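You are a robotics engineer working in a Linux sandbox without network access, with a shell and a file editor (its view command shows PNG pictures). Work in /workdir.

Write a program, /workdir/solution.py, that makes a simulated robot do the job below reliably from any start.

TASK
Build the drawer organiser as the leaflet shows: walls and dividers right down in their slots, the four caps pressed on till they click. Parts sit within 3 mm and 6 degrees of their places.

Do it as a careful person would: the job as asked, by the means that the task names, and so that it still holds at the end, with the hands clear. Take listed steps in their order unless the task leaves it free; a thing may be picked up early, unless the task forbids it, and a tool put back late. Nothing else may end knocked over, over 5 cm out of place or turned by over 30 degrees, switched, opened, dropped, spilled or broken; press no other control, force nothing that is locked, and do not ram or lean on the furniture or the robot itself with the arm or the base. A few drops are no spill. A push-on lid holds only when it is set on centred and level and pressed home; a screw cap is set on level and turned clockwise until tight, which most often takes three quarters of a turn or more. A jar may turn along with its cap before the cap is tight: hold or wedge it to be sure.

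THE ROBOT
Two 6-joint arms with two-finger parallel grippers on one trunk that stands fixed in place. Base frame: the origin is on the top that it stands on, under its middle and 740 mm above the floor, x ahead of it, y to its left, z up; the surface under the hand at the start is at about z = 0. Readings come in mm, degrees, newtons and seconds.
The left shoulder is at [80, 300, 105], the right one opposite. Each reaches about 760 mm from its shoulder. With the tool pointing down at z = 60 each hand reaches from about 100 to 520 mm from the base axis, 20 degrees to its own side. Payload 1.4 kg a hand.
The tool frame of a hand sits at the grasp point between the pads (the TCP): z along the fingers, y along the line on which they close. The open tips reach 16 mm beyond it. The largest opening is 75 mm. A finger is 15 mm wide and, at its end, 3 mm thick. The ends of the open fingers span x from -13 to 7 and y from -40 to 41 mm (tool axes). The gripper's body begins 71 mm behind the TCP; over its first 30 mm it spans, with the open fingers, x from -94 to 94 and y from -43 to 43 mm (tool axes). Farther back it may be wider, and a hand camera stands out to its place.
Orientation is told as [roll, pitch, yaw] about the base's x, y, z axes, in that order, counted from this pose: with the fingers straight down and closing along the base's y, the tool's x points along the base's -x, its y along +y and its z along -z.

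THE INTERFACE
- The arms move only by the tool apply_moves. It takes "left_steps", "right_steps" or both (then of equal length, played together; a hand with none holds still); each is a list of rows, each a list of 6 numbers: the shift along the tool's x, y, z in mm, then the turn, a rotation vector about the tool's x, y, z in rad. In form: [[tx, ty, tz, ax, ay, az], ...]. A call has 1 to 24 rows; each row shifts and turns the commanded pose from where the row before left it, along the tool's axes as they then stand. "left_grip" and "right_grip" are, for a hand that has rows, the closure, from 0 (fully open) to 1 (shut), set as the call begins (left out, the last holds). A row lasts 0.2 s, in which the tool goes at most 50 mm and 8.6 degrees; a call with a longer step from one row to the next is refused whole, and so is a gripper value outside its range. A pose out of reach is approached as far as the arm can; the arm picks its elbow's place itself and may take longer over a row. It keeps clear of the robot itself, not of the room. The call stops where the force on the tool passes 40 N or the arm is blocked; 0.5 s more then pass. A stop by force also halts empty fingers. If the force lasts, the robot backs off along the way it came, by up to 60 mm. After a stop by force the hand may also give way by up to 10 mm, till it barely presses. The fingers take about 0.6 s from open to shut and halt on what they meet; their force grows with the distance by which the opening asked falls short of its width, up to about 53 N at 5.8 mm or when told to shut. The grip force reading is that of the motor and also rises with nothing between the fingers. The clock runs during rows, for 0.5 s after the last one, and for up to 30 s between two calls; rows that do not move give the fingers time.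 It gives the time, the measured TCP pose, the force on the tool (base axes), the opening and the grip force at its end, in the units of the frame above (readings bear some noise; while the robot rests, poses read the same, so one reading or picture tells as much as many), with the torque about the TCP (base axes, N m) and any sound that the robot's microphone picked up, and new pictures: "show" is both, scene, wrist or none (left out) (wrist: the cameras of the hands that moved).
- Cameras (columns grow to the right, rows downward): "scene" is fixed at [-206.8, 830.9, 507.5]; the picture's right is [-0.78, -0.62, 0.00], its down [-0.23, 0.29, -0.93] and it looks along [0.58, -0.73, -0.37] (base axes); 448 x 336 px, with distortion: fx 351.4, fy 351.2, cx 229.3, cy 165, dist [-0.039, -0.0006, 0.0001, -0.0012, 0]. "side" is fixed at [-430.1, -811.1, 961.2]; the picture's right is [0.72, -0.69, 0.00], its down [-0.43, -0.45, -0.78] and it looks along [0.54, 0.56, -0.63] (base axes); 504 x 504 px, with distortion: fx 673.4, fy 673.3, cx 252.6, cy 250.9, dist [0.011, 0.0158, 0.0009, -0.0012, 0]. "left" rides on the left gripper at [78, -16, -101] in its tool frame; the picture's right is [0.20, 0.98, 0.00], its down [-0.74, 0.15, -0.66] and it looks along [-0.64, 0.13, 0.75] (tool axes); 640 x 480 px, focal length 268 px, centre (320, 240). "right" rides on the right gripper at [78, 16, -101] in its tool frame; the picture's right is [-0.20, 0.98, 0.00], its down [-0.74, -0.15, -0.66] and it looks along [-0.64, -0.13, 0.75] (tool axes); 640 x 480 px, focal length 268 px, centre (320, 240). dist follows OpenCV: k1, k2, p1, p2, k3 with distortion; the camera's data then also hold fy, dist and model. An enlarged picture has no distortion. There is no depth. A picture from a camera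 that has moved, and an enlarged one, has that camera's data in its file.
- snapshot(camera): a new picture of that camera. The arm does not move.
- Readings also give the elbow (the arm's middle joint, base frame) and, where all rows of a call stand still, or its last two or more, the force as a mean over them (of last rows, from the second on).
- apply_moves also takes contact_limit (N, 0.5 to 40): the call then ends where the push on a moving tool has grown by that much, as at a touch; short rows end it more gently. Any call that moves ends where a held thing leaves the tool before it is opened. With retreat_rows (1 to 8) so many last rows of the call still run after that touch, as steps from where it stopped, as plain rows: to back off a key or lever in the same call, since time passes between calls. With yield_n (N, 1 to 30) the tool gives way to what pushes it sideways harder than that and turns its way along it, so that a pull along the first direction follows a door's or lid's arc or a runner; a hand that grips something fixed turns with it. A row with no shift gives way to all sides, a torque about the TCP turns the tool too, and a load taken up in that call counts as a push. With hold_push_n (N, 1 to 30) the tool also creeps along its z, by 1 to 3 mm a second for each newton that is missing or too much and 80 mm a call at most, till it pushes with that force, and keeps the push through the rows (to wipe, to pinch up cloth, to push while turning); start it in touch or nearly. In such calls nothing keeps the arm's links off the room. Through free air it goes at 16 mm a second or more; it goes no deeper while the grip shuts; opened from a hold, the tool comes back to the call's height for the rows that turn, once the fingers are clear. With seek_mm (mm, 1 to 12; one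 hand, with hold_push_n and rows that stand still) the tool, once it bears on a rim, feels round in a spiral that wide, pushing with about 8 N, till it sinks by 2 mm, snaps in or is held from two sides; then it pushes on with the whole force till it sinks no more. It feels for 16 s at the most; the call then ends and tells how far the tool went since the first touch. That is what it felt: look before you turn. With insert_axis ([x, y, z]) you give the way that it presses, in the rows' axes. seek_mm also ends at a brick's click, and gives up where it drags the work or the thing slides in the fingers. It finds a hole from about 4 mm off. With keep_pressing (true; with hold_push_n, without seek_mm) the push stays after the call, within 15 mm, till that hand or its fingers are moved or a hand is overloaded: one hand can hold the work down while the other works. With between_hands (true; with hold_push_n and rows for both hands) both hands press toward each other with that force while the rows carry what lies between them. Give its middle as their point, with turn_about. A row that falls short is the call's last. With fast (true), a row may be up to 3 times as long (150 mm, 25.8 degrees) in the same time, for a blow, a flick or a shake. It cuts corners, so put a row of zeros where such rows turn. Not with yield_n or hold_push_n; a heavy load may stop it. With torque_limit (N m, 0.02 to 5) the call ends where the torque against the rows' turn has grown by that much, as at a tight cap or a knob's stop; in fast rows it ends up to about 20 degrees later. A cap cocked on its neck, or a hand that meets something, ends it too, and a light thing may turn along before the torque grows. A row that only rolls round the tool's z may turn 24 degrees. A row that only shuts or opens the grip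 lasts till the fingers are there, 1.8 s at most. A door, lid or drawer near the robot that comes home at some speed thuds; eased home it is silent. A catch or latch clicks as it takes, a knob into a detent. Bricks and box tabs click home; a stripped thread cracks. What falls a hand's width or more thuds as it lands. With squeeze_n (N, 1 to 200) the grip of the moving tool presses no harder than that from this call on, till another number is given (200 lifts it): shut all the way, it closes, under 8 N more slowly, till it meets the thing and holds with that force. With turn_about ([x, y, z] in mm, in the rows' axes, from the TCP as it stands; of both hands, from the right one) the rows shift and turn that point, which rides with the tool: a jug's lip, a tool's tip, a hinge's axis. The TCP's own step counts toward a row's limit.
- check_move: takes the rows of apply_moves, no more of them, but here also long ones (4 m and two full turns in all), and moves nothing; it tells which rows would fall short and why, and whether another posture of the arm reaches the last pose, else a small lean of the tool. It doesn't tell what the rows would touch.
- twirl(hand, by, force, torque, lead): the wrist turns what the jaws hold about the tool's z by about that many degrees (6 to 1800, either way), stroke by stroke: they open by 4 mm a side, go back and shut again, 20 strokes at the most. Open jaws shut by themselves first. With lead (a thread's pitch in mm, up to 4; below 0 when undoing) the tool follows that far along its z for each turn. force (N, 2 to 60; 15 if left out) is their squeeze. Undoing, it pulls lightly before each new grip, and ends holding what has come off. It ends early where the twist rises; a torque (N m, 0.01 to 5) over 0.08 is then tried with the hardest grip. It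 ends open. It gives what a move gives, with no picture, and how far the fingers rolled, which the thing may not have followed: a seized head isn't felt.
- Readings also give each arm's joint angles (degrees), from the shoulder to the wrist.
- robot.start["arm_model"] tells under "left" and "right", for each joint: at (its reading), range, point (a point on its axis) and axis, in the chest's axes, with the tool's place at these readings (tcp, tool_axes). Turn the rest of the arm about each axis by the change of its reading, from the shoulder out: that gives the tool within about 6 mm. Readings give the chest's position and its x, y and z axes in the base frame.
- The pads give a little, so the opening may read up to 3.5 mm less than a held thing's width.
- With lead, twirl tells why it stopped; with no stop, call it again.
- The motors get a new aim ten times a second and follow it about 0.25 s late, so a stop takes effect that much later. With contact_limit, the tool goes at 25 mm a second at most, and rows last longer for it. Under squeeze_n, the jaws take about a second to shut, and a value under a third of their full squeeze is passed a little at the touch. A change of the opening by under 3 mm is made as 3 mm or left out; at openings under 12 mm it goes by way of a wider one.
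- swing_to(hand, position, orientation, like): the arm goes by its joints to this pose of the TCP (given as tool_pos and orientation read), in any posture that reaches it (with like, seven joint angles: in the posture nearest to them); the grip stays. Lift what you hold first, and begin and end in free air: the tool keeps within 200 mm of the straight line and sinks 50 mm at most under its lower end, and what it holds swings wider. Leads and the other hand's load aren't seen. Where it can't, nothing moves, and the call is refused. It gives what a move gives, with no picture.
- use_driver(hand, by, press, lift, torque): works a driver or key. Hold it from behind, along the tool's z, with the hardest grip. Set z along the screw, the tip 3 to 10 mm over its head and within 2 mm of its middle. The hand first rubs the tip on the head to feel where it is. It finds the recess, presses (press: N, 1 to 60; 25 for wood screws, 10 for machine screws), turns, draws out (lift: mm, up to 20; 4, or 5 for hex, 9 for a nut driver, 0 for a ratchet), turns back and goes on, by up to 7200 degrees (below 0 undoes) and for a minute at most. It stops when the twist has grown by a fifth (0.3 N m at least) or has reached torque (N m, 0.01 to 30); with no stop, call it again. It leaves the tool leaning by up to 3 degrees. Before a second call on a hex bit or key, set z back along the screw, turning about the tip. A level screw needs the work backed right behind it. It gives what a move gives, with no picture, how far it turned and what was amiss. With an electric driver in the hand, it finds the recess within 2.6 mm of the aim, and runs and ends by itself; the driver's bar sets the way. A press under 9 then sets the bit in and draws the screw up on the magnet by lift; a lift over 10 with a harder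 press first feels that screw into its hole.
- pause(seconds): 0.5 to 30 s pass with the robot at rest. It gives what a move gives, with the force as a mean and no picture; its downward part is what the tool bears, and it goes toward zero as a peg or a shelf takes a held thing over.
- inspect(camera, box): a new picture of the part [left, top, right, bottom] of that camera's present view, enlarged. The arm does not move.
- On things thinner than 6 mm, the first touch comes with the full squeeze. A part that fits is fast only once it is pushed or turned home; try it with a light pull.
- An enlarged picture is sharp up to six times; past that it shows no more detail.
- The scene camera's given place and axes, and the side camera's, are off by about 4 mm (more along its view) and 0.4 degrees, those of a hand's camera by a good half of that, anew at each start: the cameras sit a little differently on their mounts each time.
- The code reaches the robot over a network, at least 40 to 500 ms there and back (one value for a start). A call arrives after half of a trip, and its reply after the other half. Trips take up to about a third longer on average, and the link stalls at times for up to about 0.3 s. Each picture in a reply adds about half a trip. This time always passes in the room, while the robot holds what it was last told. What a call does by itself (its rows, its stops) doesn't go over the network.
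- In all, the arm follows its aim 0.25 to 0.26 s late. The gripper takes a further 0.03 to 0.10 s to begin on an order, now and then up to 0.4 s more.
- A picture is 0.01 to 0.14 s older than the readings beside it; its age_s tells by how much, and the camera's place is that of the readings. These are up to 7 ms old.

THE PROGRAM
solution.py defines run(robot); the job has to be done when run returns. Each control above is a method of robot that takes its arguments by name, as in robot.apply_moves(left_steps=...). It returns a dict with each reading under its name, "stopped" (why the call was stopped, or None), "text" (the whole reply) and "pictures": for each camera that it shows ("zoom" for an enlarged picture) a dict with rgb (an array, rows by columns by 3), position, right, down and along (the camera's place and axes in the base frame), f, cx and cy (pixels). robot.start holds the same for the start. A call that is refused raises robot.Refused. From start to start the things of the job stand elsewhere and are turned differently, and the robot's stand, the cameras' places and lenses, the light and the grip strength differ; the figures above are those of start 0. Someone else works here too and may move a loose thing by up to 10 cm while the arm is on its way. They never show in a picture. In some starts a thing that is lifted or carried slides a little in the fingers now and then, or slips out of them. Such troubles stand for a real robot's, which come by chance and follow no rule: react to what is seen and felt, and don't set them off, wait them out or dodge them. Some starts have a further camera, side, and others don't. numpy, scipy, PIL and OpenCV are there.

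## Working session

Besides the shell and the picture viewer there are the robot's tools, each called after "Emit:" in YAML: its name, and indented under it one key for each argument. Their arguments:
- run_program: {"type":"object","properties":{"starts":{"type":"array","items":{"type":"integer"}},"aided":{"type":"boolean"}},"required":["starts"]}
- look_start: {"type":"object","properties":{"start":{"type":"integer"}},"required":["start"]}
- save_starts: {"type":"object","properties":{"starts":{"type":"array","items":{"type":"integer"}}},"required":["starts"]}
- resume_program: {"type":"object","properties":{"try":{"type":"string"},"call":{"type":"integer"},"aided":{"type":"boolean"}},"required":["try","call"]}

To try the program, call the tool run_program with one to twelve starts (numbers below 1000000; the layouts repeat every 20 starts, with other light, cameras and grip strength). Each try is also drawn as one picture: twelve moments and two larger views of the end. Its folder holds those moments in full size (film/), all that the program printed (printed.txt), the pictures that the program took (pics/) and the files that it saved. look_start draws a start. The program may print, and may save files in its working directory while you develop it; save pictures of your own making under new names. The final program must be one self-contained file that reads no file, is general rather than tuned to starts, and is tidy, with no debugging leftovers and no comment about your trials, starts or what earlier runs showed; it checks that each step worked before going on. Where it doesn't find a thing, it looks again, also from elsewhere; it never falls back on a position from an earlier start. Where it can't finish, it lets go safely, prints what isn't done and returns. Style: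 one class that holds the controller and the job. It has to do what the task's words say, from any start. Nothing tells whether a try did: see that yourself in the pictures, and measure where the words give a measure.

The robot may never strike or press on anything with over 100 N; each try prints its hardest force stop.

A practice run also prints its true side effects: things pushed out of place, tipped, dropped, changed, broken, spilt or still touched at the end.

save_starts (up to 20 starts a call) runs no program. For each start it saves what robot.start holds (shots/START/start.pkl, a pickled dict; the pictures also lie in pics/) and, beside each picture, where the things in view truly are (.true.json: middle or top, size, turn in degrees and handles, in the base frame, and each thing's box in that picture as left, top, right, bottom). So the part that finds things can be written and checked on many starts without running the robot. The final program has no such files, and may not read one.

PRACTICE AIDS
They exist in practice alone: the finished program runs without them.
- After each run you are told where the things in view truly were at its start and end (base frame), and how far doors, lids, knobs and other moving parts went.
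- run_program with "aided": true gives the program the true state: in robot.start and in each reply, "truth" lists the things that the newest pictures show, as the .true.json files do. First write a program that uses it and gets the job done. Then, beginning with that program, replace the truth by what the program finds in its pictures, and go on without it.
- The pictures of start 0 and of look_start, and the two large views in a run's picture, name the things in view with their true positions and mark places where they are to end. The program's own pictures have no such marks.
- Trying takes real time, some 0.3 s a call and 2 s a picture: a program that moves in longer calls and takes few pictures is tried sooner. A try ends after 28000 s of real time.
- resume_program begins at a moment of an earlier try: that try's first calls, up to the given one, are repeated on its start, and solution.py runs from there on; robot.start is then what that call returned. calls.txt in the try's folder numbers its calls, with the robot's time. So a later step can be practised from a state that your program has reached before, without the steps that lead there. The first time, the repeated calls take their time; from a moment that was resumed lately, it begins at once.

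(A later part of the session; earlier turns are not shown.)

View /workdir/dev/mont_527d.png

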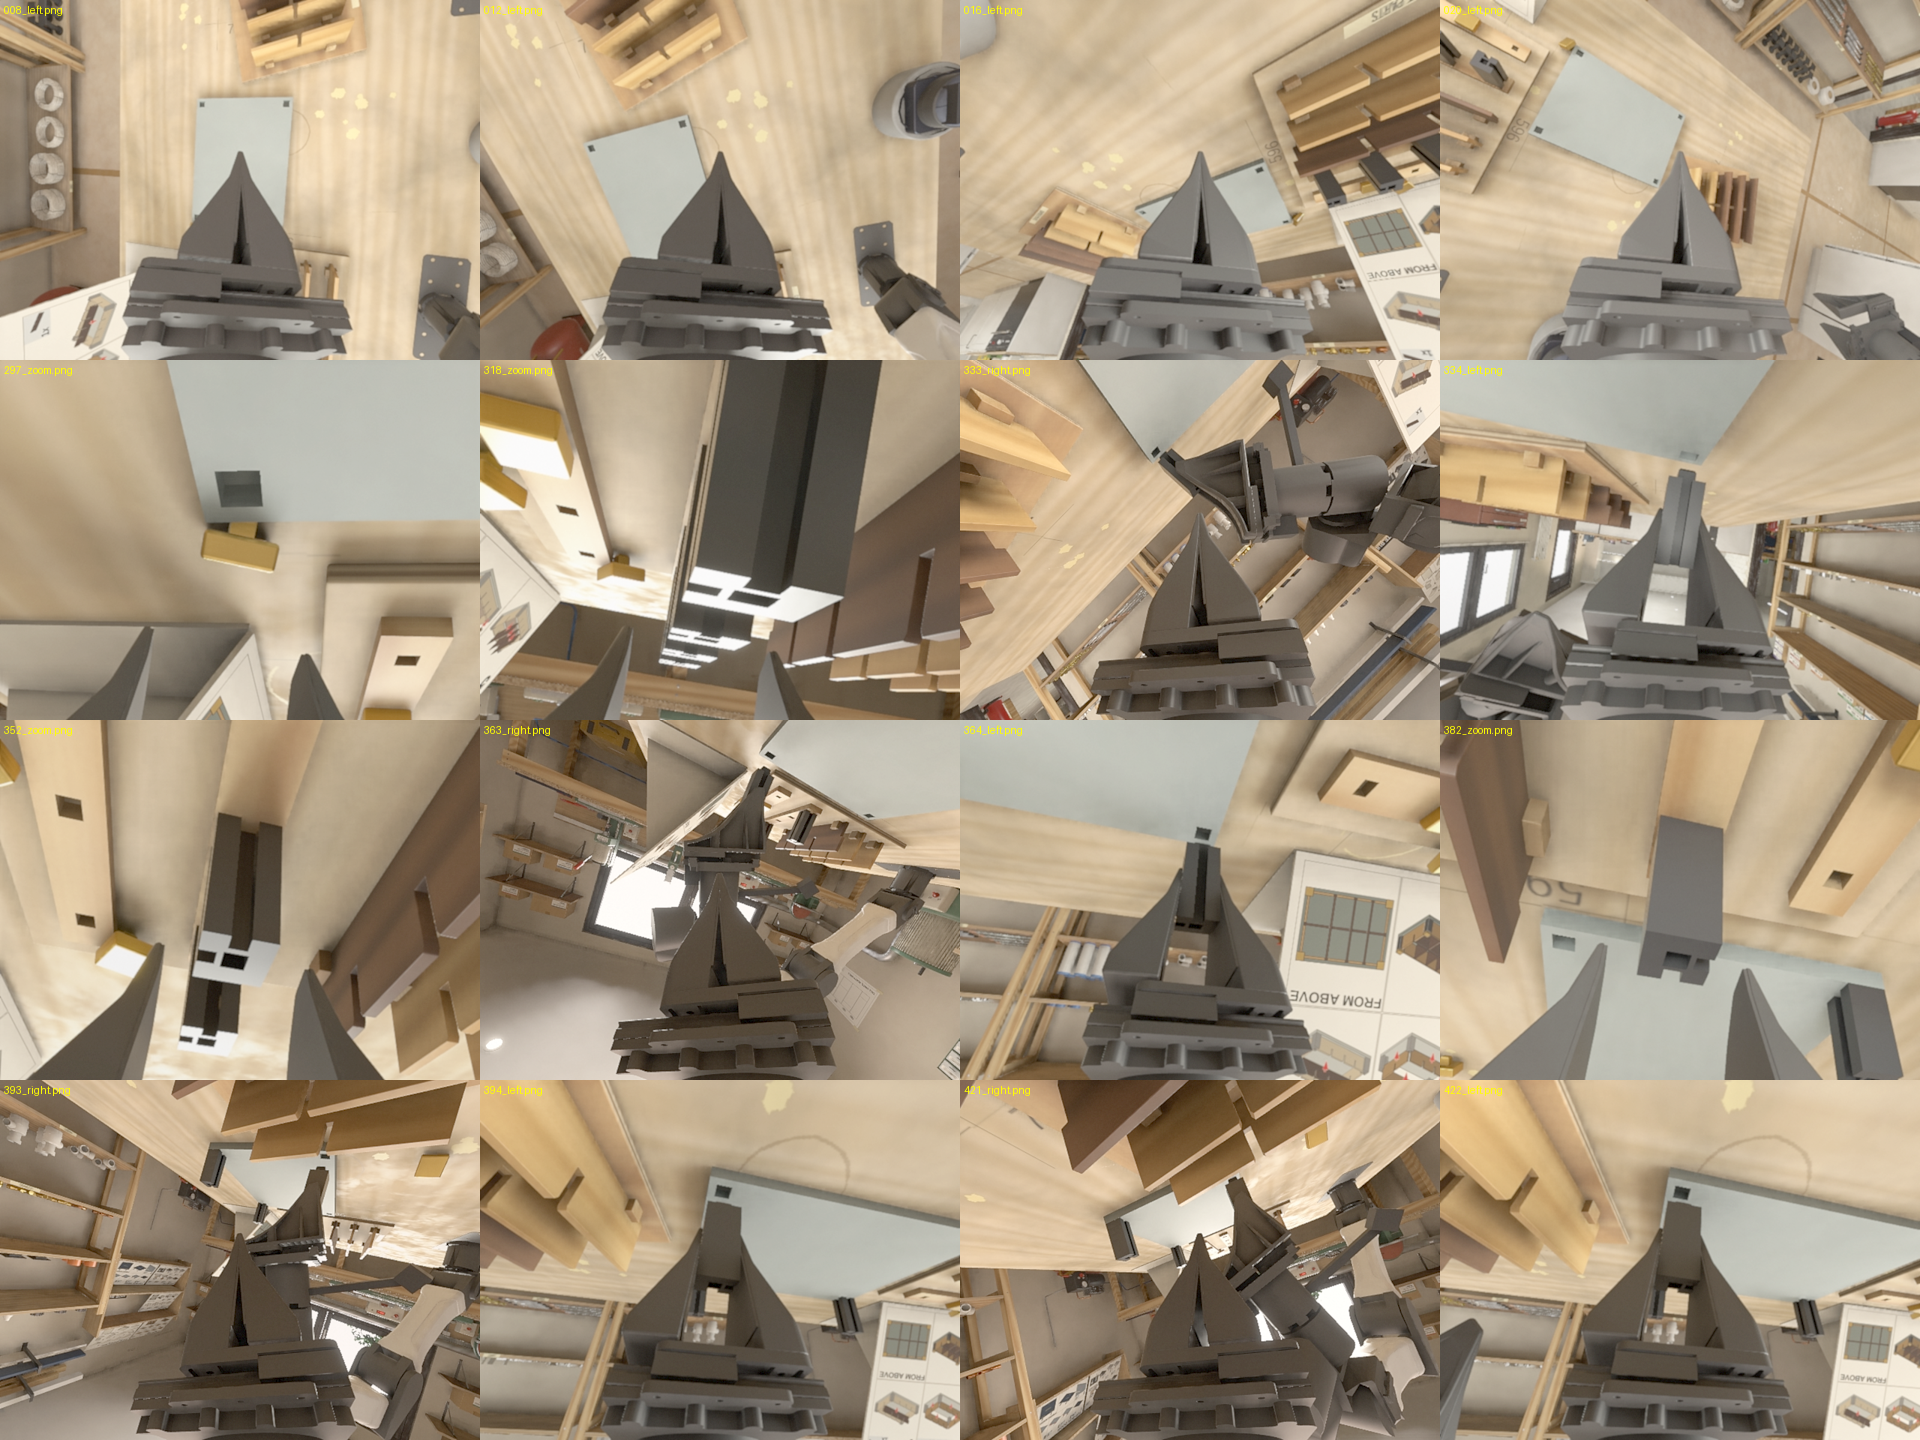

